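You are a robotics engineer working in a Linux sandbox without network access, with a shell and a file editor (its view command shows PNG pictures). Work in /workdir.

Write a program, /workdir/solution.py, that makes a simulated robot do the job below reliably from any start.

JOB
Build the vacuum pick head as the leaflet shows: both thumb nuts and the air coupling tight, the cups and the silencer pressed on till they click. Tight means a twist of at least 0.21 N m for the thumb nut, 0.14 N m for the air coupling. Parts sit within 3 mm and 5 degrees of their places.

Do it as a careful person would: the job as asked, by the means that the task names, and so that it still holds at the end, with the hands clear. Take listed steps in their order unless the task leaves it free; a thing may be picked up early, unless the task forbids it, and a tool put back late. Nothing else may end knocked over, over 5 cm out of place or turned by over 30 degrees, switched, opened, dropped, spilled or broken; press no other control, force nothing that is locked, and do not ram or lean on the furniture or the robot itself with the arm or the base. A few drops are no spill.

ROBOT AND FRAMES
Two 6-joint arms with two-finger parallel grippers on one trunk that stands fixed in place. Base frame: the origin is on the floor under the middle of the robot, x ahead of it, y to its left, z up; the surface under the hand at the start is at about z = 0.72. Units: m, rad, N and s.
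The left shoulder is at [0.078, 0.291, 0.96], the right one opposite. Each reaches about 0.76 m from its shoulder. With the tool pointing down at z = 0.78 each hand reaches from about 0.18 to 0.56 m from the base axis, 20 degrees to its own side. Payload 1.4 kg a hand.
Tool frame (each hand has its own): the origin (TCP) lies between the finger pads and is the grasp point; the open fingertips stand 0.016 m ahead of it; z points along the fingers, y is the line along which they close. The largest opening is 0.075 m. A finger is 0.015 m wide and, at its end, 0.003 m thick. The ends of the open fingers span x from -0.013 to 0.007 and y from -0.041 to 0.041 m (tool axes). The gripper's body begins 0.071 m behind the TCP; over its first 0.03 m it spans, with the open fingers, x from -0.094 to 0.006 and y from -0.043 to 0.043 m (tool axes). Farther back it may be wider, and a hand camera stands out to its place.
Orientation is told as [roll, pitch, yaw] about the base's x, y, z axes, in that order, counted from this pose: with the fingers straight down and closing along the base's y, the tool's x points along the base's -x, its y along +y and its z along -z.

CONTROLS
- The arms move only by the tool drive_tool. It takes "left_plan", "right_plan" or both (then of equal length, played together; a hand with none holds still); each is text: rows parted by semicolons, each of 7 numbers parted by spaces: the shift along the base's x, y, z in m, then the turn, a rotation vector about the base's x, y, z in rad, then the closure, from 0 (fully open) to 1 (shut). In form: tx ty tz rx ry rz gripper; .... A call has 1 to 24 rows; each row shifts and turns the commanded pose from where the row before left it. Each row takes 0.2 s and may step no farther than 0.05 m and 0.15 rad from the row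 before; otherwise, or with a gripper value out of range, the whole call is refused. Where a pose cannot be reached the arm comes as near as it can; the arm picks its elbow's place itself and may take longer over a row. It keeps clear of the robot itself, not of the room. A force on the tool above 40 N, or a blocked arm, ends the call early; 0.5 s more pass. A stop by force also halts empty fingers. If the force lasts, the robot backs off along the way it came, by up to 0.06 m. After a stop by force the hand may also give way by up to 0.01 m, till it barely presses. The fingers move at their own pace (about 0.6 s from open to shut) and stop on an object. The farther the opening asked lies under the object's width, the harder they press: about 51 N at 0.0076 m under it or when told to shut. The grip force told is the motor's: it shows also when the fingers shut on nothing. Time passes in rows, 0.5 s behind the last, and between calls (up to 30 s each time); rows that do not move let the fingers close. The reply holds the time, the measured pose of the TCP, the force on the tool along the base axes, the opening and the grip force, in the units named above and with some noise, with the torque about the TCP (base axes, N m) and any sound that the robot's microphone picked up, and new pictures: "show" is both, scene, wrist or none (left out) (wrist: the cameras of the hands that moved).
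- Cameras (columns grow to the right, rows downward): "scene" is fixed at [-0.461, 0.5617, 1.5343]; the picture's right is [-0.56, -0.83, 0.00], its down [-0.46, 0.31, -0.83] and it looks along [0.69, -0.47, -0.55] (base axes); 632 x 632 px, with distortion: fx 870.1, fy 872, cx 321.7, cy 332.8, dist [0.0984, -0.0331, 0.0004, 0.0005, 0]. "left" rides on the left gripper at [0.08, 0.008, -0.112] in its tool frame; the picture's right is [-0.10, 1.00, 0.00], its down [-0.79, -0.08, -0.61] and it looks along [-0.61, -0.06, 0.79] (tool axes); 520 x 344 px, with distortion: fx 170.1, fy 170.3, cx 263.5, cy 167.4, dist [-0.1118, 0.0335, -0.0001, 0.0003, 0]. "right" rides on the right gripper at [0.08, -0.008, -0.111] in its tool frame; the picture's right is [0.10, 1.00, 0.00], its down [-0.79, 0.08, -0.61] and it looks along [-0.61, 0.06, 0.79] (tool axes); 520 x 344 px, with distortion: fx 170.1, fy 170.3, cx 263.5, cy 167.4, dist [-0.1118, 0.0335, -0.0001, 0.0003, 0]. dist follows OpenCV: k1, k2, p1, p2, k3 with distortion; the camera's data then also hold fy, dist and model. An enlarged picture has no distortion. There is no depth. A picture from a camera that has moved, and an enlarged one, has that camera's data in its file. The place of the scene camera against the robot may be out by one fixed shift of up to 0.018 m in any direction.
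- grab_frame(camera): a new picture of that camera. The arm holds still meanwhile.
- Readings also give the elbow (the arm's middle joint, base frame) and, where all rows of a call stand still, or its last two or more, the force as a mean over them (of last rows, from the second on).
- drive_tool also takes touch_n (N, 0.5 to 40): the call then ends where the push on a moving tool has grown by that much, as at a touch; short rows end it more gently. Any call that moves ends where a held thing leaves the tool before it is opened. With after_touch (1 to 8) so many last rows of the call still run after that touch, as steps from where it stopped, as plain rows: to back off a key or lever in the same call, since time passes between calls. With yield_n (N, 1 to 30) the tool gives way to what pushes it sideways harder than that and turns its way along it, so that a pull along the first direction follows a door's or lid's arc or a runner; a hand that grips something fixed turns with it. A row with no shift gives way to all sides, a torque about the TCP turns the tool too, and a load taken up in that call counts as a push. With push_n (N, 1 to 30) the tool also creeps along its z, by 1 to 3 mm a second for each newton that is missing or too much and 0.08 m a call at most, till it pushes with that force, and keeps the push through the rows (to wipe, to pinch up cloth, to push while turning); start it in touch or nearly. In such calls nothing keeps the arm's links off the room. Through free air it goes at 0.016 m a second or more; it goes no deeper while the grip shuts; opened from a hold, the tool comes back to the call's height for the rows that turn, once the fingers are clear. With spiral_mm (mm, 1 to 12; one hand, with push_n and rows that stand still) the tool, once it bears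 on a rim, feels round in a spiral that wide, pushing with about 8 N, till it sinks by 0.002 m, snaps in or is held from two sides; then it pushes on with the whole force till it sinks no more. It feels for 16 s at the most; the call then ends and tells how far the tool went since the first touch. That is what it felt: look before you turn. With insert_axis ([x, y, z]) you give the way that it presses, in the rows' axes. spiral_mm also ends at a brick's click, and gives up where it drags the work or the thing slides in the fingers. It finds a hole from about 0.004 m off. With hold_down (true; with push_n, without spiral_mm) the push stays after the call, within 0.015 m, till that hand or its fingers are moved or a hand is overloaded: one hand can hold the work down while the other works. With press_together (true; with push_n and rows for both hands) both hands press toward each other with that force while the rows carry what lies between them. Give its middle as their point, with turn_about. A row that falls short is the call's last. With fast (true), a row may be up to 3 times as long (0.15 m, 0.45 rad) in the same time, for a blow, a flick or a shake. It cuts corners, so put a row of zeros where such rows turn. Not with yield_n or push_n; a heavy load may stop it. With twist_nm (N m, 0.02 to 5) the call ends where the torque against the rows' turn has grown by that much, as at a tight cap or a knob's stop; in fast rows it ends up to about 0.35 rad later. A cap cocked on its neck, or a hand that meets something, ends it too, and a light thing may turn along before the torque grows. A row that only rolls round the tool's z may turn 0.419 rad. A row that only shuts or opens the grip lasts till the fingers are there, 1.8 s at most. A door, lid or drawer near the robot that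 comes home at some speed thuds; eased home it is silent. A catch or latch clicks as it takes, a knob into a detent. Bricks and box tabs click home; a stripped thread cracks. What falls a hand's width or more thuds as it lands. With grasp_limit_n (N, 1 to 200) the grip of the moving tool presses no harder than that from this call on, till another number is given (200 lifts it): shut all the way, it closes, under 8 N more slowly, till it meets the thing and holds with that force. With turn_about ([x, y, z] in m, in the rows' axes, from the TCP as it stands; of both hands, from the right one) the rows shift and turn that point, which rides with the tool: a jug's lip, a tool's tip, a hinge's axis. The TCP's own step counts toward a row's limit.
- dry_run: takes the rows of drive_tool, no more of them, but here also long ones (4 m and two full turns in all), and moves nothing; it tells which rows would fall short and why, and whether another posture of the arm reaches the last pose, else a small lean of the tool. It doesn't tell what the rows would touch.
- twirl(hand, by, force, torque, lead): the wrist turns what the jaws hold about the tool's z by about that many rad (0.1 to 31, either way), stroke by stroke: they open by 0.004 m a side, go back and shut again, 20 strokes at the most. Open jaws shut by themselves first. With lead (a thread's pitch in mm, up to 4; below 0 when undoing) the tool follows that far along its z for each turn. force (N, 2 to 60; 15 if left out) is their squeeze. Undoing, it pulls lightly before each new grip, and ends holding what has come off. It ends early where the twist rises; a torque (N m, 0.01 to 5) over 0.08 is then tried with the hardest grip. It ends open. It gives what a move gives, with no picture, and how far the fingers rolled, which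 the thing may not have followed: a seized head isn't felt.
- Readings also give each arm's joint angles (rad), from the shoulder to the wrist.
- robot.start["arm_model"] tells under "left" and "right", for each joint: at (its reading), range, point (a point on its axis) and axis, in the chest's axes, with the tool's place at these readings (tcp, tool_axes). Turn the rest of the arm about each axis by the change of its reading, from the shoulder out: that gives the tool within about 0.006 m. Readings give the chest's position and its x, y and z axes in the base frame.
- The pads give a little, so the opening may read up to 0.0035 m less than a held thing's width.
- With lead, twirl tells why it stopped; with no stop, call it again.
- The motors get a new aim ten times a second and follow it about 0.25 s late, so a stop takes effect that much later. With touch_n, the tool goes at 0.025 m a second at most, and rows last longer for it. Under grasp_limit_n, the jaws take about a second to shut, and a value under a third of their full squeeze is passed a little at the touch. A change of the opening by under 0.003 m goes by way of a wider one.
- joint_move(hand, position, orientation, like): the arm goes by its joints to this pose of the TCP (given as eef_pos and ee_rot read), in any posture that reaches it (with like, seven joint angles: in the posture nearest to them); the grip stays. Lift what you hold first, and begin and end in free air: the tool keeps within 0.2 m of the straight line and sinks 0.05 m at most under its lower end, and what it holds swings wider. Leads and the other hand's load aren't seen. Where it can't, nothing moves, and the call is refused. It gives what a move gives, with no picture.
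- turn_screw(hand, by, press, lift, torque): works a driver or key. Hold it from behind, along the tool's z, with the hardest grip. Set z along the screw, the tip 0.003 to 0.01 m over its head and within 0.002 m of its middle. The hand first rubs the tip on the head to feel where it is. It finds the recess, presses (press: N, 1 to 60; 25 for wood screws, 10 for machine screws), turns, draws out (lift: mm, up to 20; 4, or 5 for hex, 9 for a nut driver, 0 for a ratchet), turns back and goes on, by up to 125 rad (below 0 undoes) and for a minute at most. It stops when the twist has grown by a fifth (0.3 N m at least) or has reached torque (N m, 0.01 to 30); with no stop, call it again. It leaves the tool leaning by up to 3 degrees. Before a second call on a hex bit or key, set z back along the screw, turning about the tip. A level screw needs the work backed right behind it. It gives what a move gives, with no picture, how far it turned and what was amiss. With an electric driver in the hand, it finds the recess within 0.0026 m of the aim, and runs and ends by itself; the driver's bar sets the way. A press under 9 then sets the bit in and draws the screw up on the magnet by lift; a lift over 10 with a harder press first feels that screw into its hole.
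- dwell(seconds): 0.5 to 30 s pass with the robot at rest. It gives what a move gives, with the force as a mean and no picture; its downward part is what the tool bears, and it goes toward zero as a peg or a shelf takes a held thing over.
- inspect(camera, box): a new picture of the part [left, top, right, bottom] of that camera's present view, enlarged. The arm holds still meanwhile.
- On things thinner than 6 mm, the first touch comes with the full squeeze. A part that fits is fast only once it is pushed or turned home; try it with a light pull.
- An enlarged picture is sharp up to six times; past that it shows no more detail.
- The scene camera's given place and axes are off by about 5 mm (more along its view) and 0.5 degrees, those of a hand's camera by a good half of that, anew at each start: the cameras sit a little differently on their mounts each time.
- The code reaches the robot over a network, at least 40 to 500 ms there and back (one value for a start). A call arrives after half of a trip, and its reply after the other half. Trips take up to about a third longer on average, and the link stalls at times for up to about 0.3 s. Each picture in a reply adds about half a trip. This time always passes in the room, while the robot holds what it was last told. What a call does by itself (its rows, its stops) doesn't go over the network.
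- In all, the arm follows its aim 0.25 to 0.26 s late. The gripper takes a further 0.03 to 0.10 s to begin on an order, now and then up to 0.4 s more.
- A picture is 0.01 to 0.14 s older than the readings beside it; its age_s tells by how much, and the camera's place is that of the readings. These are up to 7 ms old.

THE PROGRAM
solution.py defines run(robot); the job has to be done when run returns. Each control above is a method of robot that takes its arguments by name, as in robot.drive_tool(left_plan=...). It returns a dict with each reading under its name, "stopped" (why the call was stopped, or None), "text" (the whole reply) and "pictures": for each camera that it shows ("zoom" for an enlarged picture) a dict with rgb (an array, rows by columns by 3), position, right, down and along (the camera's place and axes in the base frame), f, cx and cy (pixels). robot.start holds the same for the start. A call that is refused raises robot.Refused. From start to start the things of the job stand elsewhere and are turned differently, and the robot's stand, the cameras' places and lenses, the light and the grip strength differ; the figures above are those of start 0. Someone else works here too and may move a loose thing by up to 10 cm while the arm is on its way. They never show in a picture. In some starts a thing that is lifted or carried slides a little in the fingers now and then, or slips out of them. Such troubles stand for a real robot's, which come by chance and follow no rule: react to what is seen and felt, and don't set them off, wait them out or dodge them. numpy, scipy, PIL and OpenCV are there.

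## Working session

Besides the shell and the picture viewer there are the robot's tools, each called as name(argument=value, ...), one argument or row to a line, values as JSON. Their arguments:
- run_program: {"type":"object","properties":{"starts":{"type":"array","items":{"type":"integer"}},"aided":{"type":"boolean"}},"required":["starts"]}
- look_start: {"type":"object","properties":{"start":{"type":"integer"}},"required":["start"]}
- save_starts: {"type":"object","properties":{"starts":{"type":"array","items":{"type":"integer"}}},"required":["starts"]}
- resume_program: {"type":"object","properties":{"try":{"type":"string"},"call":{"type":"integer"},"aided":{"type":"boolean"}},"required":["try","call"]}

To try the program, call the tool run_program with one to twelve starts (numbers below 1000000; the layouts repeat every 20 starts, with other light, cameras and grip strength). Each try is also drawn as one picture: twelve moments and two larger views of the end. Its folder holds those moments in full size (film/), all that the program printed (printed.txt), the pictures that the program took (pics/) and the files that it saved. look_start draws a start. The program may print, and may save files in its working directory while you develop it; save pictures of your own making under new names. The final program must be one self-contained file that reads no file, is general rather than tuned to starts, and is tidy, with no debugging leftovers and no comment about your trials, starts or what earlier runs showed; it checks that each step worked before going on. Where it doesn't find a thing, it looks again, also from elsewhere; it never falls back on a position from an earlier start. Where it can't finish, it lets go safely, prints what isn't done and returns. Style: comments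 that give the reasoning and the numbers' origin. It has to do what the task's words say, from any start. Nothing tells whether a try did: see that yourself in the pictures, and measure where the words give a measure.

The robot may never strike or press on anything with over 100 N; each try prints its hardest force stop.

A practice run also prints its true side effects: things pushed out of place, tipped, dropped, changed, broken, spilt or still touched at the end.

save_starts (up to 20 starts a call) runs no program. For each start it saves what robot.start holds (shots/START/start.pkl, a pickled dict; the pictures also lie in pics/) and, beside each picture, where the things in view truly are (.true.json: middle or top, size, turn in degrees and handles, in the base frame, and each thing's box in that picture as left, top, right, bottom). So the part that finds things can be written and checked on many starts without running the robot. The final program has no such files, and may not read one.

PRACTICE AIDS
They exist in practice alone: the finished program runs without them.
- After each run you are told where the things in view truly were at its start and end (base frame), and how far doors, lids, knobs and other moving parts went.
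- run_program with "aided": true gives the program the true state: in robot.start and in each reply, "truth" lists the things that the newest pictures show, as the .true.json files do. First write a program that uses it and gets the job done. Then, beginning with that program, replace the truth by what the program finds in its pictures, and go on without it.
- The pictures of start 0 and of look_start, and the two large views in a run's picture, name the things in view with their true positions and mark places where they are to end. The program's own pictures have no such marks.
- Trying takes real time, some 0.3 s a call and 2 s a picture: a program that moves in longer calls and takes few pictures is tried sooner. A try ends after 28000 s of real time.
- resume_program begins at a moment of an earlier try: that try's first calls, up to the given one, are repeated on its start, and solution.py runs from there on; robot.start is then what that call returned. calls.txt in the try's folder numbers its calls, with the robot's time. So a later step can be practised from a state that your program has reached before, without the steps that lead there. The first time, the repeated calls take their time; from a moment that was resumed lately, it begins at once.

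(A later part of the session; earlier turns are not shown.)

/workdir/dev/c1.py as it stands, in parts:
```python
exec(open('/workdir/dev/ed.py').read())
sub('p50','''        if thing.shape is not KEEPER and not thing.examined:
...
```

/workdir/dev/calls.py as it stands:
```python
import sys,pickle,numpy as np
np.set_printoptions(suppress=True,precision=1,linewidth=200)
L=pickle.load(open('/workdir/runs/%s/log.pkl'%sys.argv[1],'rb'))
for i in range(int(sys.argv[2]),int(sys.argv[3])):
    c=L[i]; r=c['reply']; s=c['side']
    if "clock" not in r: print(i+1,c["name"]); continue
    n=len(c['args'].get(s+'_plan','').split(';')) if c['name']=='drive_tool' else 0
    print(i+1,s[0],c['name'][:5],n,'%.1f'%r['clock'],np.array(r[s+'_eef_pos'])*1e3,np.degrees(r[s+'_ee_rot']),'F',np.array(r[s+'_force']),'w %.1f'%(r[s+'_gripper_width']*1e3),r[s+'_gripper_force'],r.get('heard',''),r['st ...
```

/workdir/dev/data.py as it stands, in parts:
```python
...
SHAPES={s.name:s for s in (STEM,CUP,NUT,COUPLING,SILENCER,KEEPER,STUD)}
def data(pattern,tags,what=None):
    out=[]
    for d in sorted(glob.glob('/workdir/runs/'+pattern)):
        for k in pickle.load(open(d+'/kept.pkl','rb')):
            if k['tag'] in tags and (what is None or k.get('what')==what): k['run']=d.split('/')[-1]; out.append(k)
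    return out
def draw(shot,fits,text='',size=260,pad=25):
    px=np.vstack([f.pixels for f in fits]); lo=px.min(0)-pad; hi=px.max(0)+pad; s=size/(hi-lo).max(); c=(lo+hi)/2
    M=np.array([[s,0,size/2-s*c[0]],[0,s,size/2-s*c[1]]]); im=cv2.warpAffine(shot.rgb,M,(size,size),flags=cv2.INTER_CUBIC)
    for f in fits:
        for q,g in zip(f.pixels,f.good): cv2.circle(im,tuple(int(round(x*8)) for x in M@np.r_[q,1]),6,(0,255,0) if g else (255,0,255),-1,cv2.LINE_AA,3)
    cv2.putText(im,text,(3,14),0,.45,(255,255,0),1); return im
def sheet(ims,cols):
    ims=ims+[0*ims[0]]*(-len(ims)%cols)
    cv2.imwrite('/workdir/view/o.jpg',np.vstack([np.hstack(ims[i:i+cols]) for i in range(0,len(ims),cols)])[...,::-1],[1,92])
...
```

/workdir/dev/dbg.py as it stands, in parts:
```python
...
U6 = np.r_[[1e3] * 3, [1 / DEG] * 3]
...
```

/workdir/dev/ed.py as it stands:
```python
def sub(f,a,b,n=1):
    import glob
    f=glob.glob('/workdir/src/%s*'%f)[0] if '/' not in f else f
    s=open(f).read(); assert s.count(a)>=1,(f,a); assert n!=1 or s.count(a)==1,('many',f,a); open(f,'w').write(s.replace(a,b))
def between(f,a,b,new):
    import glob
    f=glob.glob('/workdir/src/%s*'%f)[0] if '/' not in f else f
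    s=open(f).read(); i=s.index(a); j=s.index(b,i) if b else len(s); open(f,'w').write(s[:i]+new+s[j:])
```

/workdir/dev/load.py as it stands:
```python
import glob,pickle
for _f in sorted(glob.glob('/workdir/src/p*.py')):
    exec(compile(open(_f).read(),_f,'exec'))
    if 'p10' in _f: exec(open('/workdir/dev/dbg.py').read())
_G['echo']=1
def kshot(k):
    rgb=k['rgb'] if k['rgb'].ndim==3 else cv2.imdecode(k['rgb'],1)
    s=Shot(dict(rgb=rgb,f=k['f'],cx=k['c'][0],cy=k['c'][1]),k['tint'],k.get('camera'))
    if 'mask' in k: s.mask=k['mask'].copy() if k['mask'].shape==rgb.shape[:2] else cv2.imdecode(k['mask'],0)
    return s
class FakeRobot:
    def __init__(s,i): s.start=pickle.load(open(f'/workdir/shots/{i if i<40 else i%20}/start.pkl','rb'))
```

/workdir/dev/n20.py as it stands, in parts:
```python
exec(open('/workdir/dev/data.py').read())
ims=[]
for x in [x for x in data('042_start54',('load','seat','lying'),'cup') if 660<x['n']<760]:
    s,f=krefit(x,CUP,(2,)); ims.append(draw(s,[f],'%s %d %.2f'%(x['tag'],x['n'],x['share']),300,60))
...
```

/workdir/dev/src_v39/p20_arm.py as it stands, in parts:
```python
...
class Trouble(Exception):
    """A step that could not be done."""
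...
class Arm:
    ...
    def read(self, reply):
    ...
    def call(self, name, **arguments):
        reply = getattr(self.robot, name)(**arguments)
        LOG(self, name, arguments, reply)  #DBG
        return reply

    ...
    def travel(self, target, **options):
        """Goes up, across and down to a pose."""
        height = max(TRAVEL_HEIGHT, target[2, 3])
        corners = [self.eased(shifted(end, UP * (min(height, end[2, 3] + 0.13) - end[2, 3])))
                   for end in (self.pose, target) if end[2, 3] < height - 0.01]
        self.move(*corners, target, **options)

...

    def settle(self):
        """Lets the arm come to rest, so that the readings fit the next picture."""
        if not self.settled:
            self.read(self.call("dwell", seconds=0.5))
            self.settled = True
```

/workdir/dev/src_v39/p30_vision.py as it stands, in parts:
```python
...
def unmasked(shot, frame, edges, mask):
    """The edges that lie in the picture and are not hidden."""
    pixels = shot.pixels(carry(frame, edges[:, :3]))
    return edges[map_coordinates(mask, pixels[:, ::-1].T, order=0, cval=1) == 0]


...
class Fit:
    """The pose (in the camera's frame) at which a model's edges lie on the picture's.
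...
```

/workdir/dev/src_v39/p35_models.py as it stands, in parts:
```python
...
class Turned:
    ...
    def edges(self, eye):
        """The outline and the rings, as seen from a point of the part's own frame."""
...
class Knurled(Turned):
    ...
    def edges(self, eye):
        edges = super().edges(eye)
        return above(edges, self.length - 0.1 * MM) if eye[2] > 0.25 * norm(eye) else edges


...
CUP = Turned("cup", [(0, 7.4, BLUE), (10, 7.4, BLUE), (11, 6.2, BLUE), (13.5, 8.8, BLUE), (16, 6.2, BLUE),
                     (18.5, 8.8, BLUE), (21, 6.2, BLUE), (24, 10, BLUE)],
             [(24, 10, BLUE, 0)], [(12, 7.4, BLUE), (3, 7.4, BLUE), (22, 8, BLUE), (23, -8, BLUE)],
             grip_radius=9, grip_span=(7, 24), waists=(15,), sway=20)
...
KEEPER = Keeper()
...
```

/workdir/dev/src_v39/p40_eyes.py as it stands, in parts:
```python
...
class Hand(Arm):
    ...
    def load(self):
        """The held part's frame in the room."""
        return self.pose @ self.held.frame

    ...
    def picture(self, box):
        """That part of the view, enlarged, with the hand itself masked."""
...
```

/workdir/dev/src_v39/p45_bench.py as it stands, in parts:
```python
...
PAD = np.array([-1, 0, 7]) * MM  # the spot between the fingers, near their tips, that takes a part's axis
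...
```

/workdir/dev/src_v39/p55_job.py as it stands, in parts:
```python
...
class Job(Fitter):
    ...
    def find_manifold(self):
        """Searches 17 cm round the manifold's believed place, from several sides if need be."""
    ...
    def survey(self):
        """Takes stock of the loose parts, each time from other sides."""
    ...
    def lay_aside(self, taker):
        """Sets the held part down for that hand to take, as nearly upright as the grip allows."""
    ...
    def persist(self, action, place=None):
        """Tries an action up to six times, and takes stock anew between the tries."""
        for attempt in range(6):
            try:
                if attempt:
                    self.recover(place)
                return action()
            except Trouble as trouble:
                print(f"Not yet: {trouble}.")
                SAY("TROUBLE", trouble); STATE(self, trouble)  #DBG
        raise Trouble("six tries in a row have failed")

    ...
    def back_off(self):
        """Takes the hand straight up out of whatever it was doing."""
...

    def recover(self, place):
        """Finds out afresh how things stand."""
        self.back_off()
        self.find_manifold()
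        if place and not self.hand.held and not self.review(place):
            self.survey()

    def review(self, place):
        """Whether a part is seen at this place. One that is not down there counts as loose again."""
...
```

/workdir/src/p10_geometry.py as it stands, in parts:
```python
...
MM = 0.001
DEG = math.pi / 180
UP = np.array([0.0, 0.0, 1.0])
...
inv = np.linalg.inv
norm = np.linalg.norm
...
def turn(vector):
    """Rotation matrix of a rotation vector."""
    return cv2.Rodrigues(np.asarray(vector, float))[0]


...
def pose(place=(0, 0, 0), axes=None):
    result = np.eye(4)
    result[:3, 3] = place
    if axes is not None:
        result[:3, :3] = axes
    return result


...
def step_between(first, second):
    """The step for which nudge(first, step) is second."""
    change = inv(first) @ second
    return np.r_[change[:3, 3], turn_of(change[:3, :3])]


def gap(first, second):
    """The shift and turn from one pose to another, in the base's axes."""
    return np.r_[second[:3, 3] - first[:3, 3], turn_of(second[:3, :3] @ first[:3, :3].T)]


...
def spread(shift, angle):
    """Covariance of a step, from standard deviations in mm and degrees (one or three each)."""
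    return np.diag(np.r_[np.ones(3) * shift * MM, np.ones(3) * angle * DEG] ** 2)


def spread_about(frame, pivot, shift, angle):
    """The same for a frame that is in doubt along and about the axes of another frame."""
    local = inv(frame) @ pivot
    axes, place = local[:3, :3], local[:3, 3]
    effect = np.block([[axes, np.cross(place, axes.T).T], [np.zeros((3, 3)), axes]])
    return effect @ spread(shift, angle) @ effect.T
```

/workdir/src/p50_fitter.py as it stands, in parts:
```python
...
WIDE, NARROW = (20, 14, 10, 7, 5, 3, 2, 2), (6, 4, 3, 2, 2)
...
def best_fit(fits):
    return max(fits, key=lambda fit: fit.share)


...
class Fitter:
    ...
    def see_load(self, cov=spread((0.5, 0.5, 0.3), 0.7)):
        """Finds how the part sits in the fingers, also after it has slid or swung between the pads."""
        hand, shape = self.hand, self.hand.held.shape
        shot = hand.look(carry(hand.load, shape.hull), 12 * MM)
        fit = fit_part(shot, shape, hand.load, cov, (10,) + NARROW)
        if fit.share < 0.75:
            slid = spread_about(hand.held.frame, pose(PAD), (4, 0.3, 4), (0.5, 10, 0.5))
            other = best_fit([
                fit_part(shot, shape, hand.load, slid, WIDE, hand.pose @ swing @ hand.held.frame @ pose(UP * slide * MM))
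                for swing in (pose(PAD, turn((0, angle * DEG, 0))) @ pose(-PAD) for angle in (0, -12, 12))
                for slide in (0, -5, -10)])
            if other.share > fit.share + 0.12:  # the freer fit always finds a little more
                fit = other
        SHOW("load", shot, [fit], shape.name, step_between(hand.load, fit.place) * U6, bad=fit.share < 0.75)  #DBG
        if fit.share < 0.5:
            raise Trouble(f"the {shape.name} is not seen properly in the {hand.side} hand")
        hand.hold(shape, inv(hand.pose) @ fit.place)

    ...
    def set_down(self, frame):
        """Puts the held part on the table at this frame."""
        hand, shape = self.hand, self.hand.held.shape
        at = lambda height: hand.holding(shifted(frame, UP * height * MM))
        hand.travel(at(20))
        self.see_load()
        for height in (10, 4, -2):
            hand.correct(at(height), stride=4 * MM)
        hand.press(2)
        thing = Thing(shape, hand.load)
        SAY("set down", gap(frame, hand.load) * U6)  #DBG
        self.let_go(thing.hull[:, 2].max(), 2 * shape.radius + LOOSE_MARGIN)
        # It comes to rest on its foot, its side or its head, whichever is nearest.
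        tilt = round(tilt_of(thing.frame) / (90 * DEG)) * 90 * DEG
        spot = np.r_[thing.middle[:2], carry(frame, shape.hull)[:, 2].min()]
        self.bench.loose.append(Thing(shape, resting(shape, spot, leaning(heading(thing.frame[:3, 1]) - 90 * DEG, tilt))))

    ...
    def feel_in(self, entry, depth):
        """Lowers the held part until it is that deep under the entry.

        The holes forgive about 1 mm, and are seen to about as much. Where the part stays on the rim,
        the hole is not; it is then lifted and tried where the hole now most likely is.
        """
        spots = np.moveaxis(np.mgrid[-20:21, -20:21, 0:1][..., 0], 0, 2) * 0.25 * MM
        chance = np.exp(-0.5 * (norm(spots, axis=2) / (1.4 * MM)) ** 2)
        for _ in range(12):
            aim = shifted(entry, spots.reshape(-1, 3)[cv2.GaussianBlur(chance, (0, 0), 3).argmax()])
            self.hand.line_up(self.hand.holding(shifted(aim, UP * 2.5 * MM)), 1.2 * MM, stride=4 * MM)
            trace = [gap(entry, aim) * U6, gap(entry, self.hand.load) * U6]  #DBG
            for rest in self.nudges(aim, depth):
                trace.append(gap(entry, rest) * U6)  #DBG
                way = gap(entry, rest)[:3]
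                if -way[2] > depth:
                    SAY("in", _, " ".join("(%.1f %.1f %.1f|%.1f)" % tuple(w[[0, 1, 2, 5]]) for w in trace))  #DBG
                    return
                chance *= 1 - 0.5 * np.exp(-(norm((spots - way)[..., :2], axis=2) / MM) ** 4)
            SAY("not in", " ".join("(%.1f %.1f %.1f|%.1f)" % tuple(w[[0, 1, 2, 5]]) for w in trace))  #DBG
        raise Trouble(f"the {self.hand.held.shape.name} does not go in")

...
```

View /workdir/view/o.jpg

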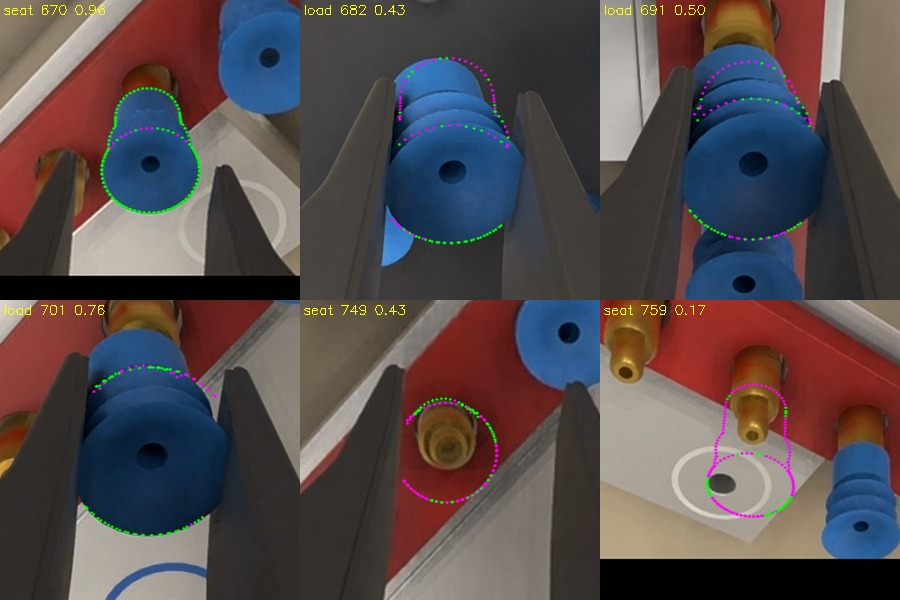

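```bash
cd /workdir; cat > dev/n21.py <<'EOF'
exec(open('/workdir/dev/data.py').read())
log=pickle.load(open('/workdir/runs/042_start54/log.pkl','rb'))
for n in range(676,704): 
    r=log[n-1]['reply']
    if 'right_gripper_width' in r: print(n,log[n-1]['name'],r['right_gripper_width'],end='; ')
print()
K=[x for x in data('042_start54',('load',),'cup') if 660<x['n']<705]
ims=[]; g0=[x for x in K if x['n']==682][0]['guess']
for x in K:
    s=kshot(x); model=lambda frame: unmasked(s,frame,CUP.edges(inv(frame)[:3,3]),s.mask)
    R=[]
    for a,b,z in itertools.product((0,-12,12),(0,-12,12,-24,24),(4,0,-4,-8)):
        st=g0@pose(UP*.015,turn((a*DEG,b*DEG,0)))@pose(UP*(z-15)*MM)
        f=Fit(s,g0,spread((4,2,4),(10,10,.5)),model,WIDE,st); R.append(f)
    R.sort(key=lambda f:-f.hits/(len(f.edges)+20))
    print(x['n'],[('%d/%.2f'%(f.hits,f.share),(step_between(g0,f.frame)*U6).round(1)) for f in R[:2]]); ims.append(draw(s,[R[0]],'%d'%x['n'],300,40))
sheet(ims,4)
EOF
python3 dev/n21.py
```

```text
676 drive_tool 0.0317; 677 drive_tool 0.0317; 678 drive_tool 0.0184; 679 drive_tool 0.0184; 680 drive_tool 0.0184; 681 dwell 0.0184; 683 drive_tool 0.0183; 684 drive_tool 0.0183; 685 drive_tool 0.0183; 686 dwell 0.0183; 689 drive_tool 0.0181; 690 dwell 0.0181; 693 drive_tool 0.0181; 694 drive_tool 0.0181; 695 drive_tool 0.0181; 696 dwell 0.0181; 699 drive_tool 0.0181; 700 dwell 0.0181; 703 drive_tool 0.0181; 
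682 [('77/0.88', array([-0. , -2.9,  0.9, -7.8, -1.8,  0. ])), ('76/0.86', array([-0. , -2.9,  0.9, -7.8, -1.8,  0. ]))]
691 [('69/0.79', array([-0. , -2.5,  0.8, -6.8, -1.7,  0. ])), ('69/0.79', array([-0. , -2.5,  0.8, -6.8, -1.7,  0. ]))]
701 [('73/0.83', array([ 0.2, -2.3,  0.2, -6.2, -1.9,  0. ])), ('73/0.83', array([ 0.2, -2.3,  0.2, -6.2, -1.9,  0. ]))]
```

View /workdir/view/o.jpg

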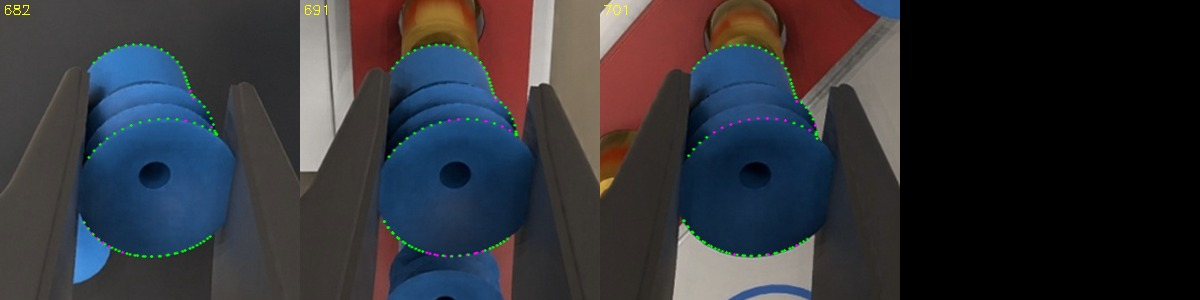

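```bash
cd /workdir; cat > dev/n22.py <<'EOF'
exec(open('/workdir/dev/data.py').read())
D=data('03[678]*',('load',))+data('042*',('load',))
for name in SHAPES:
    v=np.array([k['share'] for k in D if k['what']==name])
    if len(v): print(name,len(v),np.percentile(v,[0,1,5,25,50]).round(2))
for k in D:
    if k['share']>=.72: continue
    shape=SHAPES[k['what']]; s=kshot(k); g=k['guess']; model=lambda frame: unmasked(s,frame,shape.edges(inv(frame)[:3,3]),s.mask)
    piv=g@pose(UP*(shape.grip_span.mean() if shape is not KEEPER else 0)); out=[]
    std=Fit(s,g,spread((.7,.7,.5),1.5),model,(10,)+NARROW)
    for y,a in ((.3,.5),(1,6)):
        cov=spread_about(g,piv,(4,y,4),(a,10,.5))
        f=best_fit([Fit(s,g,cov,model,WIDE,piv@pose(axes=turn((0,b*DEG,0)))@inv(piv)@g@pose(UP*z*MM)) for b in (0,-12,12) for z in (0,-5,-10)])
        out.append('%d/%.2f %s'%(f.hits,f.share,(step_between(g,f.frame)*U6)[:5].round(0)))
    print(k['run'][1:3],k['run'][-2:],k['n'],k['what'][:4],'%.2f'%k['share'],'std %.2f'%std.share,'|',*out)
EOF
python3 dev/n22.py 2>&1 | cut -c1-150
```

```text
stem 345 [0.28 0.64 0.73 0.85 0.91]
cup 355 [0.43 0.6  0.74 0.83 0.93]
nut 128 [0.6  0.62 0.73 0.89 0.94]
coupling 76 [0.69 0.74 0.8  0.87 0.9 ]
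silencer 65 [0.6  0.61 0.7  0.84 0.87]
keeper 62 [0.83 0.85 0.9  0.96 0.99]
37 20 511 cup 0.60 std 0.59 | 52/0.57 [ -3.  -1.   4.  -0. -10.] 64/0.62 [-0. -1.  0. -2.  0.]
37 24 180 stem 0.71 std 0.71 | 69/0.71 [ 0. -0. -0. -0. -0.] 69/0.71 [ 0. -0. -0. -0. -0.]
37 26 251 stem 0.70 std 0.58 | 24/0.57 [-7. -0. -5.  0.  2.] 34/0.72 [-1.  1. -0.  3. -0.]
37 33 408 nut 0.72 std 0.74 | 63/0.74 [ 0. -0. -0.  0. -0.] 63/0.74 [ 0. -0. -0.  0. -0.]
37 33 517 cup 0.71 std 0.68 | 88/0.67 [ 1.  0. -0.  1.  0.] 89/0.68 [ 1.  0. -0.  1.  0.]
37 33 682 cup 0.72 std 0.65 | 52/0.61 [ 4. -0.  1. -0. -7.] 55/0.70 [ 4.  4.  6.  9. -8.]
37 35 571 cup 0.63 std 0.65 | 48/0.52 [ -6.  -1.   4.  -0. -10.] 58/0.59 [  0.   0.   1.   2. -12.]
37 37 295 stem 0.62 std 0.59 | 40/0.62 [-1.  0.  1. -0.  1.] 40/0.63 [-1.  0.  1. -0.  1.]
37 39 889 sile 0.71 std 0.78 | 46/0.79 [-1.  0.  2.  1.  2.] 44/0.77 [-1.  1.  2.  1.  2.]
38 21 1039 nut 0.64 std 0.67 | 131/0.67 [-0.  0. -0. -0.  0.] 129/0.66 [-0.  0. -0. -0.  0.]
38 21 2483 sile 0.60 std 0.63 | 50/0.68 [-1. -0. -3. -0. -2.] 51/0.70 [-1. -0. -4. -0. -2.]
38 21 2486 sile 0.62 std 0.64 | 40/0.63 [-1.  0.  2.  0.  3.] 39/0.63 [-0.  0.  2. -0.  4.]
38 21 2505 sile 0.69 std 0.69 | 41/0.69 [ 2. -0. -1. -0. -3.] 41/0.68 [ 2. -0. -1. -0. -3.]
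38 21 2508 sile 0.68 std 0.68 | 45/0.82 [1. 0. 4. 0. 1.] 43/0.77 [1. 0. 4. 1. 1.]
38 26 384 stem 0.28 std 0.28 | 17/0.35 [ 2.  0. -1.  0. -1.] 17/0.44 [-9.  2. -0.  4. 16.]
38 26 577 stem 0.44 std 0.39 | 23/0.56 [-8. -0. -2.  0.  2.] 36/0.80 [-0.  1.  4.  3. -1.]
38 26 587 stem 0.60 std 0.37 | 17/0.47 [-12.  -0.  -5.  -0.  10.] 42/0.95 [-1.  0.  3.  3. -1.]
38 26 623 stem 0.70 std 0.73 | 35/0.80 [-0. -0. -2.  0. -0.] 34/0.79 [-1. -0. -4.  0. -1.]
38 26 1200 cup 0.57 std 0.53 | 51/0.57 [ 1. -1. -0. -0. -0.] 76/0.89 [ 0. -2. -0. -6.  0.]
38 30 570 nut 0.61 std 0.46 | 99/0.49 [-2.  0.  2. -0.  8.] 101/0.49 [-2.  0.  2. -0.  8.]
38 30 686 nut 0.71 std 0.71 | 100/0.49 [-2.  0.  1.  0.  8.] 102/0.49 [-2.  0.  2. -0.  8.]
38 30 997 cup 0.65 std 0.59 | 51/0.60 [ 4.  0.  1. -0. -7.] 43/0.56 [ 4. -0.  3. -1. -6.]
38 35 388 nut 0.60 std 0.60 | 51/0.59 [ 2. -0. -2. -0. -0.] 50/0.58 [ 2. -0. -2. -0. -0.]
38 35 702 cup 0.67 std 0.63 | 63/0.62 [ 0. -1. -0. -0.  1.] 56/0.61 [-6. -1.  3. -1.  3.]
42 40 516 cup 0.62 std 0.52 | 54/0.51 [-0. -1. -1. -0.  2.] 56/0.53 [ 0. -1. -0. -2.  1.]
42 41 126 stem 0.68 std 0.72 | 74/0.70 [-0. -0. -0. -0.  3.] 75/0.72 [-0. -0. -0. -0.  3.]
42 46 270 stem 0.70 std 0.59 | 43/0.86 [ 2.  1. -1.  1. -2.] 43/0.86 [ 2.  1. -1.  1. -2.]
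42 46 634 cup 0.72 std 0.73 | 68/0.67 [-0. -0. -1. -1.  1.] 74/0.72 [-0. -1. -1. -1. -0.]
42 49 126 stem 0.69 std 0.67 | 76/0.68 [-0. -0. -0. -1. -0.] 75/0.67 [-0. -0. -0. -1. -0.]
42 49 155 stem 0.68 std 0.70 | 74/0.71 [ 0.  0. -0.  0.  0.] 73/0.70 [ 0.  0. -0.  0.  0.]
42 49 632 cup 0.70 std 0.70 | 78/0.71 [-0. -0. -0. -0.  1.] 76/0.69 [-0. -0. -0. -1.  1.]
42 49 776 coup 0.69 std 0.68 | 59/0.52 [-4.  0.  2. -0.  2.] 54/0.50 [-1. -0.  2. -1. -7.]
42 51 728 cup 0.64 std 0.46 | 54/0.50 [  2.   1.   2.   0. -14.] 105/0.96 [1. 2. 1. 7. 0.]
42 54 200 stem 0.71 std 0.67 | 58/0.76 [ 5. -0. -0. -1. -5.] 56/0.76 [ 5. -1. -0. -1. -6.]
42 54 682 cup 0.43 std 0.45 | 46/0.52 [ 3. -0.  1.  0. -9.] 76/0.86 [-0. -3.  1. -8. -2.]
42 54 691 cup 0.50 std 0.41 | 47/0.51 [ 1. -0. -1. -0. -1.] 69/0.79 [-0. -3.  1. -7. -2.]
42 54 921 cup 0.59 std 0.52 | 43/0.66 [-1. -0.  4.  0.  5.] 45/0.69 [-1. -1.  4. -0.  4.]
```

```bash
cd /workdir; python3 - <<'EOF'
exec(open('/workdir/dev/ed.py').read())
sub('p50',"""            slid = spread_about(hand.held.frame, pose(PAD), (4, 0.3, 4), (0.5, 10, 0.5))
""","""            slid = spread_about(hand.held.frame, pose(PAD), (4, 1, 4), (6, 10, 0.5))  # a cup also cocks, held by its lip
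""")
sub('p50',"if other.share > fit.share + 0.12:","if other.share > max(fit.share + 0.12, 0.65):")
sub('p50',"""        hand.travel(at(20))
        self.see_load()
""","""        hand.travel(at(20))
        with suppress(Trouble):  # one that cannot be seen has to be put down all the same
            self.see_load()
""")
EOF
python3 dev/calls.py 042_start46 856 868 | cut -c1-220; grep -E "^\[(8[89][0-9]|9[0-9][0-9]) " runs/042_start46/trace.txt | grep -v tighten | cut -c1-170 | head -30; python3 -c "
import cv2
a=cv2.imread('/workdir/runs/042_start46/v0867_man.jpg'); cv2.imwrite('/workdir/view/o.jpg',a)"
```

```text
857 l drive 3 1409.6 [534.5 -95.3 792.1] [  1.7 -36.3 -53.4] F [ 0.5  0.  -0.6] w 24.7 52.6  
858 l drive 4 1411.0 [533.2 -96.1 788.6] [  1.6 -36.3 -53.3] F [ 3.4 -3.6 -0.5] w 24.7 53.1  
859 l drive 6 1412.8 [532.9 -95.7 787.6] [  1.5 -36.3 -53.1] F [ 9.6 -7.   2.9] w 24.7 52.9  
860 l drive 2 1413.9 [533.2 -95.3 787.1] [  1.4 -36.4 -52.9] F [ 3.1 -2.5  3. ] w 24.7 53.1  
861 l drive 1 1414.7 [534.7 -94.5 788.5] [  1.4 -36.7 -52.7] F [ 5.7 -4.9  1.3] w 24.7 53.2  
862 l drive 2 1415.9 [531.5 -93.  784.5] [  1.1 -35.9 -52.4] F [-2.6  2.   0.7] w 33.6 0.1  
863 l drive 5 1417.5 [531.1 -91.  827.6] [  0.9 -35.6 -52.1] F [-2.8  1.6 -0.7] w 33.6 0.1  
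864 l drive 23 1424.2 [236.3 403.8 948.7] [ 1.4 -1.8 -2.2] F [-3.8 -2.7 -2. ] w 33.6 0.0  
865 r drive 17 1428.3 [544.5 -76.9 831.4] [ -1.5 -13.6  26.1] F [ 4.4  2.1 -0.5] w 35.9 0.1  
866 r dwell 0 1429.4 [542.  -77.8 835. ] [ -1.5 -13.2  26.2] F [-10.4  -5.3  -0.3] w 35.9 0.0  
867 inspect
868 r drive 1 1430.9 [538.2 -78.6 824.7] [ -1.5 -11.4  26.3] F [ 9.7  4.5 -1.8] w 35.9 0.0  
[880 1446s] man 570/0.93 0.00 [ 2.  -3.1 -0.5  0.   0.1 -0. ] 
[880 1446s] seat 87/0.97 coupling [-0.1 -0.   5.1  0.4  0.1 -0. ] 
[888 1459s] stroke 5.15 [ 0.3 -0.8  1.1 -0.  -0.1 -0.1] []
[890 1466s]    end False 0.08 0.00 [-2.7  2.7  0.2  0.1  0.2  0.5] []
[893 1473s] stroke 4.66 [-1.1 -0.3  0.9  0.1  0.2  0.2] []
[895 1482s]    end False -0.05 0.00 [-2.4 -0.3 -0.4 -0.   0.3  0.3] []
[897 1488s] stroke 4.18 [ 0.621  0.09   0.13   0.108 -0.198  0.076] []
[899 1496s]    end False 0.10 0.00 [-2.   0.8  0.2 -0.5  0.2  0.6] []
[901 1502s] stroke 3.69 [ 1.2 -0.8  0.   0.1 -0.1 -0.1] []
[903 1510s]    end False 0.06 0.00 [-2.1  1.3  0.3  0.1  0.2  0.4] []
[907 1518s] stroke 3.21 [ 0.6  1.5  3.   0.3 -0.2  0. ] []
[909 1525s]    end False 0.01 0.00 [ 0.2 -1.   3.7 -0.5 -0.3  0.6] []
[912 1532s] stroke 2.72 [ 0.3 -0.1  1.1 -0.   0.1  0.1] []
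[914 1542s]    end False 0.02 0.00 [-1.8  0.6  0.5 -0.1  0.1  0.3] []
[918 1550s] stroke 2.23 [ 0.9  0.6  2.3  0.1 -0.2  0.2] []
[920 1556s]    end False -0.03 0.00 [-1.   0.4  1.  -0.1  0.4  0.4] []
[924 1564s] stroke 1.75 [ 0.3  1.9  1.   0.2 -0.3  0.2] []
[926 1572s]    end False 0.01 0.00 [-0.046 -0.444 -0.38  -0.317  0.035  0.108] []
[927 1578s] stroke 1.26 [ 0.4 -1.3  0.1  0.1  0.  -0.3] []
[929 1586s]    end False 0.10 0.00 [-2.1  0.9 -0.8 -0.1  0.1  0.5] []
[933 1593s] stroke 0.77 [-1.4 -0.5 -1.2  0.   0.2  0. ] []
[936 1606s]    end False 0.00 0.00 [-0.7 -0.2  1.6  0.  -0.   0.3] []
[939 1613s] stroke 0.29 [ 0.718  0.751 -0.363 -0.025  0.008  0.245] []
[941 1618s] REPLY right stopped in row 9 (right hand): the torque grew by the amount asked; the commanded pose is now the measured one stopped in row 9 (right hand): the 
[941 1618s]    end True -0.11 113.65 [-0.2  2.  -0.9 -0.  -0.1  0. ] []
[963 1640s] man 442/0.97 0.00 [ 0.589 -0.402 -0.521  0.028  0.082  0.279] 
[963 1640s] seat 86/0.96 coupling [-0.027  0.019  0.083  0.221 -0.028 -0.   ] 
[963 1640s] DONE the coupling at -32 mm along the manifold 0.08 [[0.516, -0.055, 85.0]]
[963 1640s] plan the silencer at +32 mm along the manifold left 2.01 [0.482 0.148 0.768] [0. 0. 1.] -20.00 lean 32.00 14.00 36.00 roll 0.00
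[967 1650s] part 100/0.71 silencer [-0.7  1.9  1.3  0.3 -0.1  0. ] 
```

View /workdir/view/o.jpg

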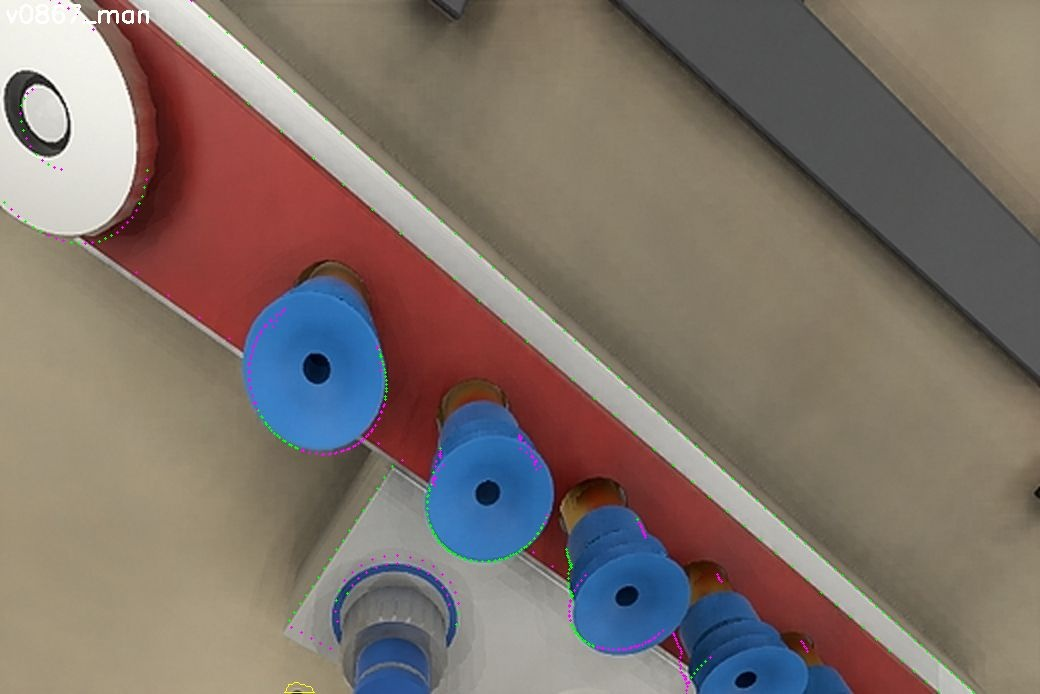

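```bash
cd /workdir; cat > dev/n23.py <<'EOF'
import pickle,glob,re,numpy as np
R=[]
for d in sorted(glob.glob('/workdir/runs/042_start*')+glob.glob('/workdir/runs/037_start*')):
    log=pickle.load(open(d+'/log.pkl','rb'))
    for l in open(d+'/trace.txt'):
        m=re.match(r'\[(\d+) \d+s\] man (\d+)/([\d.]+) 0.00 \[(.*)\]',l)
        if not m: continue
        n=int(m.group(1))
        if n<90 or log[n-2]['name']!='dwell': continue
        s=log[n-2]['side']; a,b=log[n-3]['reply'],log[n-2]['reply']
        if s+'_eef_pos' not in a: continue
        R.append((np.linalg.norm(np.subtract(a[s+'_eef_pos'],b[s+'_eef_pos']))*1e3,np.linalg.norm(np.array(m.group(4).split(),float)[:3]),float(m.group(3)),np.linalg.norm(np.subtract(a[s+'_force'],b[s+'_force'])),int(d[-2:]),n))
R=np.array(R)
for lo,hi in ((0,.3),(.3,.6),(.6,1),(1,1.5),(1.5,2),(2,3),(3,4),(4,99)):
    k=(R[:,0]>=lo)&(R[:,0]<hi)
    if k.any(): print(lo,hi,k.sum(),'resid',np.percentile(R[k,1],[50,90,100]).round(1),'share',np.percentile(R[k,2],[0,10,50]).round(2))
print(R[np.argsort(-R[:,1])[:12]].round(2))
EOF
python3 dev/n23.py
```

```text
0 0.3 99 resid [0.9 1.7 2.9] share [0.77 0.84 0.92]
0.3 0.6 165 resid [0.9 1.8 7.2] share [0.29 0.84 0.93]
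0.6 1 87 resid [0.8 1.6 4.5] share [0.16 0.85 0.92]
1 1.5 83 resid [0.9 1.6 2.5] share [0.74 0.81 0.93]
1.5 2 27 resid [0.7 1.7 3.4] share [0.73 0.86 0.94]
2 3 12 resid [0.9 2.1 2.6] share [0.72 0.82 0.9 ]
3 4 2 resid [3.2 3.6 3.7] share [0.86 0.87 0.9 ]
4 99 4 resid [1.1 2.  2.3] share [0.11 0.33 0.87]
[[4.100e-01 7.220e+00 9.900e-01 1.360e+00 5.100e+01 1.020e+02]
 [8.100e-01 4.520e+00 1.000e+00 7.730e+00 4.100e+01 1.010e+02]
 [3.300e+00 3.720e+00 9.300e-01 5.870e+00 4.600e+01 8.800e+02]
 [1.860e+00 3.420e+00 7.300e-01 1.026e+01 5.400e+01 3.860e+02]
 [9.300e-01 3.100e+00 9.700e-01 7.940e+00 4.900e+01 1.000e+02]
 [1.000e-01 2.920e+00 9.300e-01 1.340e+00 2.600e+01 3.240e+02]
 [3.600e-01 2.890e+00 9.100e-01 4.200e+00 2.600e+01 1.055e+03]
 [5.700e-01 2.790e+00 1.000e+00 1.960e+00 5.200e+01 1.000e+02]
 [3.700e-01 2.780e+00 9.100e-01 4.850e+00 4.200e+01 3.370e+02]
 [3.960e+00 2.600e+00 8.600e-01 1.293e+01 5.400e+01 9.790e+02]
 [2.650e+00 2.570e+00 7.200e-01 9.800e+00 5.200e+01 5.100e+02]
 [1.190e+00 2.550e+00 9.900e-01 8.680e+00 4.900e+01 1.440e+02]]
```

```bash
cd /workdir; python3 - <<'EOF'
exec(open('/workdir/dev/ed.py').read())
between('p20','''    def settle(self):''',None,'''    def settle(self):
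        """Lets the arm come to rest, so that the readings fit the next picture. Stretched out, it swings longer."""
        for _ in range(4):
            if not self.settled:
                before = self.pose
                self.read(self.call("dwell", seconds=0.5))
                self.settled = norm(gap(before, self.pose)[:3]) < 2 * MM
''')
sub('p55',"                    self.recover(place)\n","                    self.recover(place, keep_hold=attempt % 2)\n")
sub('p55','''    def recover(self, place):
        """Finds out afresh how things stand."""
        self.back_off()
        self.find_manifold()
        if place and not self.hand.held and not self.review(place):
            self.survey()
''','''    def recover(self, place, keep_hold):
        """Finds out afresh how things stand. A part that is still held may be put down, as its grip may be to blame."""
        self.back_off()
        self.find_manifold()
        if self.hand.held:
            if not keep_hold:
                self.lay_aside(self.hand)
        elif place and not self.review(place):
            self.survey()
''')
EOF
cat > dev/n24.py <<'EOF'
import glob,re,numpy as np,collections
R=collections.defaultdict(list)
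for d in sorted(glob.glob('/workdir/runs/042_start*')+glob.glob('/workdir/runs/03[678]_start*')):
    what=None
    for l in open(d+'/trace.txt'):
        m=re.match(r'\[\d+ \d+s\] load \S+ (\w+)',l)
        if m: what=m.group(1)
        m=re.match(r'\[(\d+) \d+s\] in (\d+) .*\((\S+) (\S+) (\S+)\|\S+\)$',l)
        if m: R[what].append((np.hypot(float(m.group(3)),float(m.group(4))),float(m.group(5)),int(m.group(2)),int(d[-11:-8]),int(d[-2:]),int(m.group(1))))
for k,v in R.items():
    v=np.array(v); print(k,len(v),np.percentile(v[:,0],[50,90,99]).round(1),'tries',np.bincount(v[:,2].astype(int)),[tuple(x) for x in v[np.argsort(-v[:,0])[:3]].round(1).tolist()])
EOF
python3 dev/n24.py
```

```text
coupling 35 [0.9 1.9 3.2] tries [27  5  2  0  0  0  0  0  0  0  1] [(3.6, -3.0, 2.0, 36.0, 26.0, 142.0), (2.5, -3.0, 10.0, 42.0, 46.0, 860.0), (2.2, -2.1, 1.0, 36.0, 33.0, 132.0)]
stem 155 [0.7 1.3 2.3] tries [144   9   2] [(2.6, -18.2, 0.0, 42.0, 54.0, 180.0), (2.5, -17.4, 0.0, 42.0, 49.0, 137.0), (2.2, -6.7, 1.0, 38.0, 26.0, 663.0)]
keeper 26 [0.9 1.3 1.7] tries [26] [(1.7, -5.8, 0.0, 37.0, 25.0, 277.0), (1.7, -23.2, 0.0, 38.0, 26.0, 762.0), (1.3, -9.1, 0.0, 42.0, 42.0, 301.0)]
nut 49 [1.3 2.  2.5] tries [44  3  1  1] [(2.6, -4.5, 0.0, 37.0, 33.0, 314.0), (2.4, -2.3, 1.0, 42.0, 49.0, 343.0), (2.3, -4.9, 0.0, 37.0, 28.0, 313.0)]
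cup 156 [0.8 1.4 2.4] tries [152   3   0   0   1] [(6.3, -6.8, 4.0, 42.0, 54.0, 739.0), (2.6, -7.3, 0.0, 38.0, 30.0, 769.0), (2.3, -8.7, 0.0, 42.0, 54.0, 933.0)]
silencer 26 [0.7 1.3 2. ] tries [21  3  0  0  1  0  1] [(2.1, -4.2, 6.0, 42.0, 49.0, 919.0), (1.7, -10.7, 0.0, 42.0, 43.0, 849.0), (1.4, -6.7, 0.0, 38.0, 26.0, 2077.0)]
```

```bash
cd /workdir; python3 - <<'EOF'
exec(open('/workdir/dev/ed.py').read())
sub('p50',"""                if -way[2] > depth:
""","""                if -way[2] > depth:
                    if norm(way[:2]) > 5 * MM:
                        raise Trouble(f"the {self.hand.held.shape.name} has slid off beside its place")
""")
EOF
n=$(grep -n "plan the coupling" runs/042_start43/trace.txt | head -1 | cut -d: -f1); tail -n +$n runs/042_start43/trace.txt | grep -vE "REPLY|upended" | awk '/tighten/{printf "%s ", $4; next}{print substr($0,1,110)}' | head -50
```

```text
[690 1158s] plan the coupling at -32 mm along the manifold left 1.45 [0.442 0.308 0.766] [0. 0. 1.] 1.19 lean 
[694 1167s] part 110/0.87 coupling [-1.4 -3.4  3.5 -0.2  0.4  0. ] 
[697 1170s] grip [ 0.832 -0.48  -0.239]
[702 1175s] load 87/0.90 coupling [ 0.066 -0.072 -0.253  0.147 -0.244  0.   ] 
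[705 1180s] load 81/0.84 coupling [ 0.27  -0.137 -0.212 -0.117 -0.204 -0.   ] 
[706 1180s] man 436/0.93 0.00 [ 0.464  0.693  0.69   0.05  -0.397 -0.12 ] 
[712 1186s] rim [ -3.9 -11.4  -3.3   0.3   0.4  -0.5]
[715 1189s] in 0 (0.0 0.0 0.0|0.0) (-0.5 -0.3 -0.4|-0.3) (-0.6 -0.6 -1.8|-0.2)
[718 1193s] strokes right 16.00 [ 70. -70.]
[722 1205s] man 534/0.90 0.00 [-0.5 -1.   0.2 -0.2 -0.   0. ] 
[722 1205s] seat 94/0.98 coupling [-0.  -0.2  5.4 -0.1 -0.   0. ] 
[730 1219s] stroke 5.36 [ 0.318 -0.374 -0.29  -0.13   0.362  0.068] []
[732 1228s]    end False 0.02 0.00 [-0.6 -0.3 -1.2  0.1  0.2  0.3] []
[733 1233s] stroke 4.87 [ 0.1 -1.1 -0.3 -0.3 -0.5  0.1] []
[735 1241s]    end False 0.10 0.00 [-1.6  0.1 -0.9  0.1 -0.1  0.2] []
[736 1246s] stroke 4.38 [-0.341 -0.373  0.366 -0.096 -0.191 -0.304] []
[738 1255s]    end False 0.06 0.00 [-0.3 -0.3 -1.3  0.1  0.3  0.4] []
[739 1260s] stroke 3.90 [ 0.6  0.4  0.9  0.  -0.1 -0.4] []
[741 1268s]    end False 0.16 0.00 [-0.265 -0.317  0.847  0.22  -0.102 -0.116] []
[743 1274s] stroke 3.41 [ 0.4 -0.9  0.5 -0.1  0.1 -0. ] []
[744 1275s]    end True 0.01 140.00 [ 0.694 -0.777  0.137 -0.139  0.049 -0.028] []
0.09 0.00 0.07 0.06 0.16 0.04 0.04 0.07 0.11 0.07 0.02 0.05 0.02 0.04 0.04 0.05 0.04 0.06 0.11 0.05 0.07 0.06 0.09 0.03 0.07 0.03 0.08 0.07 0.03 0.09 0.09 0.06 0.07 0.05 0.07 0.07 0.07 0.14 0.04 0.06 0.04 0.03 [790 1325s] stroke 2.92 [-0.1  1.   0.9  0.1 -0.1  0. ] []
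[792 1332s]    end False 0.10 0.00 [ 0.733 -0.717  0.396 -0.08  -0.334 -0.1  ] []
[794 1339s] stroke 2.44 [ 0.711 -0.211  0.588 -0.116 -0.07   0.128] []
[796 1347s]    end False 0.11 0.00 [-0.9  0.6  0.3 -0.   0.2 -0.1] []
[800 1356s] stroke 1.95 [-0.5 -0.5 -2.7 -0.2  0.   0.3] []
[802 1360s]    end True -0.03 79.06 [-1.2 -1.3 -4.  -0.2  0.6  0. ] []
0.10 0.13 0.10 0.19 0.18 0.15 0.20 0.20 0.21 0.23 0.29 0.26 0.28 0.25 0.23 0.34 0.30 0.32 [825 1384s] man 466/0.93 0.00 [-0.2 -1.2  1.  -0.1 -0.1  0.2] 
[825 1384s] seat 80/0.82 coupling [ 0.1  0.   1.3 -0.  -0.3  0. ] 
[825 1384s] DONE the coupling at -32 mm along the manifold 1.32 [[0.452, 0.027, -101.0]]
[825 1384s] plan the silencer at +32 mm along the manifold left 0.91 [0.436 0.256 0.768] [0. 0. 1.] -6.71 lean
[829 1393s] part 102/0.73 silencer [-1.6 -1.   1.7  0.2  0.   0. ] 
[834 1398s] grip [-0.2  1.3  0.1]
[839 1403s] load 62/0.95 silencer [ 0.313  0.279  0.061  0.502 -0.11  -0.   ] 
[842 1407s] load 62/0.95 silencer [ 0.048 -0.078  0.02  -0.114 -0.092  0.   ] 
[843 1407s] man 473/0.86 0.00 [ 1.7 -0.2 -0.1 -0.2 -0.2  0.1] 
[849 1414s] in 0 (0.0 0.0 0.0|0.0) (0.4 0.7 4.1|-0.1) (0.5 0.5 -0.1|-0.1) (0.4 0.0 -0.3|-0.2) (-1.4 1.0 -10.7|
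[851 1416s] pressed 4 [ 0.059 -0.421 -0.058 -0.136 -0.    -0.156] snap
[856 1420s] man 461/0.88 0.00 [ 0.289 -0.611  0.441 -0.188  0.027  0.087] 
[856 1420s] seat 87/0.76 silencer [-0.374  0.042  0.464  0.266  0.387  0.   ] 
[856 1420s] DONE the silencer at +32 mm along the manifold 0.46 [[0.452, 0.027, -101.0]]
[860 1429s] cpu 72.09
```

```bash
cd /workdir; python3 dev/calls.py 042_start43 794 824 | cut -c1-130; ls runs/042_start43 runs/042_start43/film | head -40; ls runs/042_start43/pics | tail -4; cat dev/calls.py
```

```text
795 r drive 2 1340.0 [434.5  63.4 780.3] [ -1.2 -16.1 114.1] F [-2.7 -2.4 -0.3] w 24.3 55.4  
796 r drive 21 1346.9 [427.1  72.4 779.7] [  1.5 -16.8 -26.7] F [-7.1 -8.4 -0.7] w 24.3 55.1  
797 r drive 22 1353.0 [434.2  64.5 780.1] [ -1.1 -16.2 113.8] F [-4.9 -4.4  0.6] w 35.3 0.1  
798 r drive 1 1353.8 [434.7  64.1 780.1] [ -1.2 -16.2 113.8] F [-3.5 -2.6  0.8] w 35.3 0.2  
799 r drive 1 1354.6 [434.7  64.1 780.1] [ -1.2 -16.2 113.8] F [-1.3 -1.9  0.7] w 35.3 0.1  
800 r drive 1 1355.5 [432.6  63.7 776.1] [ -1.1 -16.  114.3] F [ 9.4  8.9 -2.7] w 35.3 0.1  
801 r drive 2 1356.7 [433.7  63.5 775.2] [ -1.2 -16.  114.4] F [ 0.3 -0.1  0.7] w 24.2 54.8  
802 r drive 21 1360.4 [427.4  65.3 775.2] [  0.  -17.   52.8] F [-0.6 -0.8 -0.7] w 24.2 54.9  stopped in row 10 (right hand): the 
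803 r drive 2 1361.4 [426.5  66.1 775.3] [  0.1 -16.9  50.1] F [-1.7 -2.9 -0.5] w 24.2 54.7  
804 r drive 2 1362.4 [426.2  66.3 775.3] [  0.1 -17.   47. ] F [ 0.2 -1.6  0. ] w 24.2 54.7  
805 r drive 2 1363.3 [426.1  66.6 775.5] [  0.1 -17.1  44.6] F [ 2.9  2.3 -0.4] w 24.2 55.2  
806 r drive 2 1364.4 [425.9  66.7 775. ] [  0.3 -17.   41.2] F [-5.6 -6.7  0.3] w 24.2 54.6  
807 r drive 2 1365.4 [425.6  67.2 775.3] [  0.2 -17.   39.9] F [-0.5 -1.8 -0.8] w 24.2 54.8  
808 r drive 2 1366.4 [425.7  67.2 775.4] [  0.3 -17.   38.5] F [ 0.6 -0.2  0.4] w 24.2 54.4  
809 r drive 2 1367.4 [425.7  67.  775.3] [  0.3 -17.   37. ] F [-1.  -1.1  0.4] w 24.2 54.9  
810 r drive 2 1368.4 [425.6  67.1 775.3] [  0.3 -17.1  35.7] F [-0.8 -1.1  0.6] w 24.2 54.8  
811 r drive 2 1369.4 [425.5  67.2 775.3] [  0.4 -17.1  34.4] F [-0.7 -1.1 -0.1] w 24.2 55.2  
812 r drive 2 1370.4 [425.4  67.3 775.3] [  0.4 -17.1  33.1] F [-0.2 -1.2  0.3] w 24.2 54.7  
813 r drive 2 1371.4 [425.6  67.2 775.3] [  0.4 -17.1  32. ] F [-0.4 -1.2  0.3] w 24.2 54.8  
814 r drive 2 1372.4 [425.4  67.4 775.3] [  0.4 -17.1  30.9] F [-1.2 -1.4 -0.2] w 24.2 55.8  
815 r drive 2 1373.4 [425.5  67.4 775.3] [  0.5 -17.1  29.9] F [ 0.7 -1.3 -0.5] w 24.2 54.9  
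816 r drive 2 1374.4 [425.   67.9 774.8] [  0.5 -17.   28.5] F [-6.9 -9.9  0. ] w 24.2 54.7  
817 r drive 2 1375.4 [425.3  68.1 775.4] [  0.5 -17.1  27.2] F [0.4 0.  0.4] w 24.2 55.0  
818 r drive 2 1376.4 [425.5  67.8 775.2] [  0.6 -17.1  26.4] F [ 0.6 -1.5 -0.3] w 24.2 54.7  
819 r drive 2 1377.4 [425.4  67.9 775.1] [  0.6 -17.   25.5] F [-1.6 -2.7 -0.4] w 24.2 55.1  
820 r drive 2 1378.4 [425.4  68.1 775.1] [  0.6 -17.   24.2] F [-0.5 -2.1 -0.3] w 24.2 55.0  
821 r drive 1 1379.2 [425.   68.7 775.3] [  0.6 -17.   24.4] F [ 5.9  6.4 -0.5] w 24.2 55.0  
822 r drive 2 1381.2 [425.8  67.9 775.6] [  0.6 -17.   24.3] F [-0.5 -1.1  0.6] w 36.2 0.1  
823 r drive 4 1382.6 [425.2  67.  815.4] [  0.4 -16.5  24.4] F [-2.9 -2.7 -1.4] w 36.2 0.0  
824 r dwell 0 1383.7 [425.2  67.  815.4] [  0.4 -16.5  24.4] F [-0.3 -0.2 -0.8] w 36.2 0.0  
runs/042_start43:
calls.txt
film
film.png
kept.pkl
log.pkl
pics
printed.txt
solution.py
trace.txt
v0423_man.jpg

runs/042_start43/film:
00_0s.png
01_46s.png
02_83s.png
03_146s.png
04_214s.png
05_335s.png
06_460s.png
07_688s.png
08_807s.png
09_1001s.png
10_1170s.png
11_1429s.png
905_zoom.json
905_zoom.png
918_zoom.json
918_zoom.png
import sys,pickle,numpy as np
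np.set_printoptions(suppress=True,precision=1,linewidth=200)
L=pickle.load(open('/workdir/runs/%s/log.pkl'%sys.argv[1],'rb'))
for i in range(int(sys.argv[2]),int(sys.argv[3])):
    c=L[i]; r=c['reply']; s=c['side']
    if "clock" not in r: print(i+1,c["name"]); continue
    n=len(c['args'].get(s+'_plan','').split(';')) if c['name']=='drive_tool' else 0
    print(i+1,s[0],c['name'][:5],n,'%.1f'%r['clock'],np.array(r[s+'_eef_pos'])*1e3,np.degrees(r[s+'_ee_rot']),'F',np.array(r[s+'_force']),'w %.1f'%(r[s+'_gripper_width']*1e3),r[s+'_gripper_force'],r.get('heard',''),r['stopped'] or '')
```

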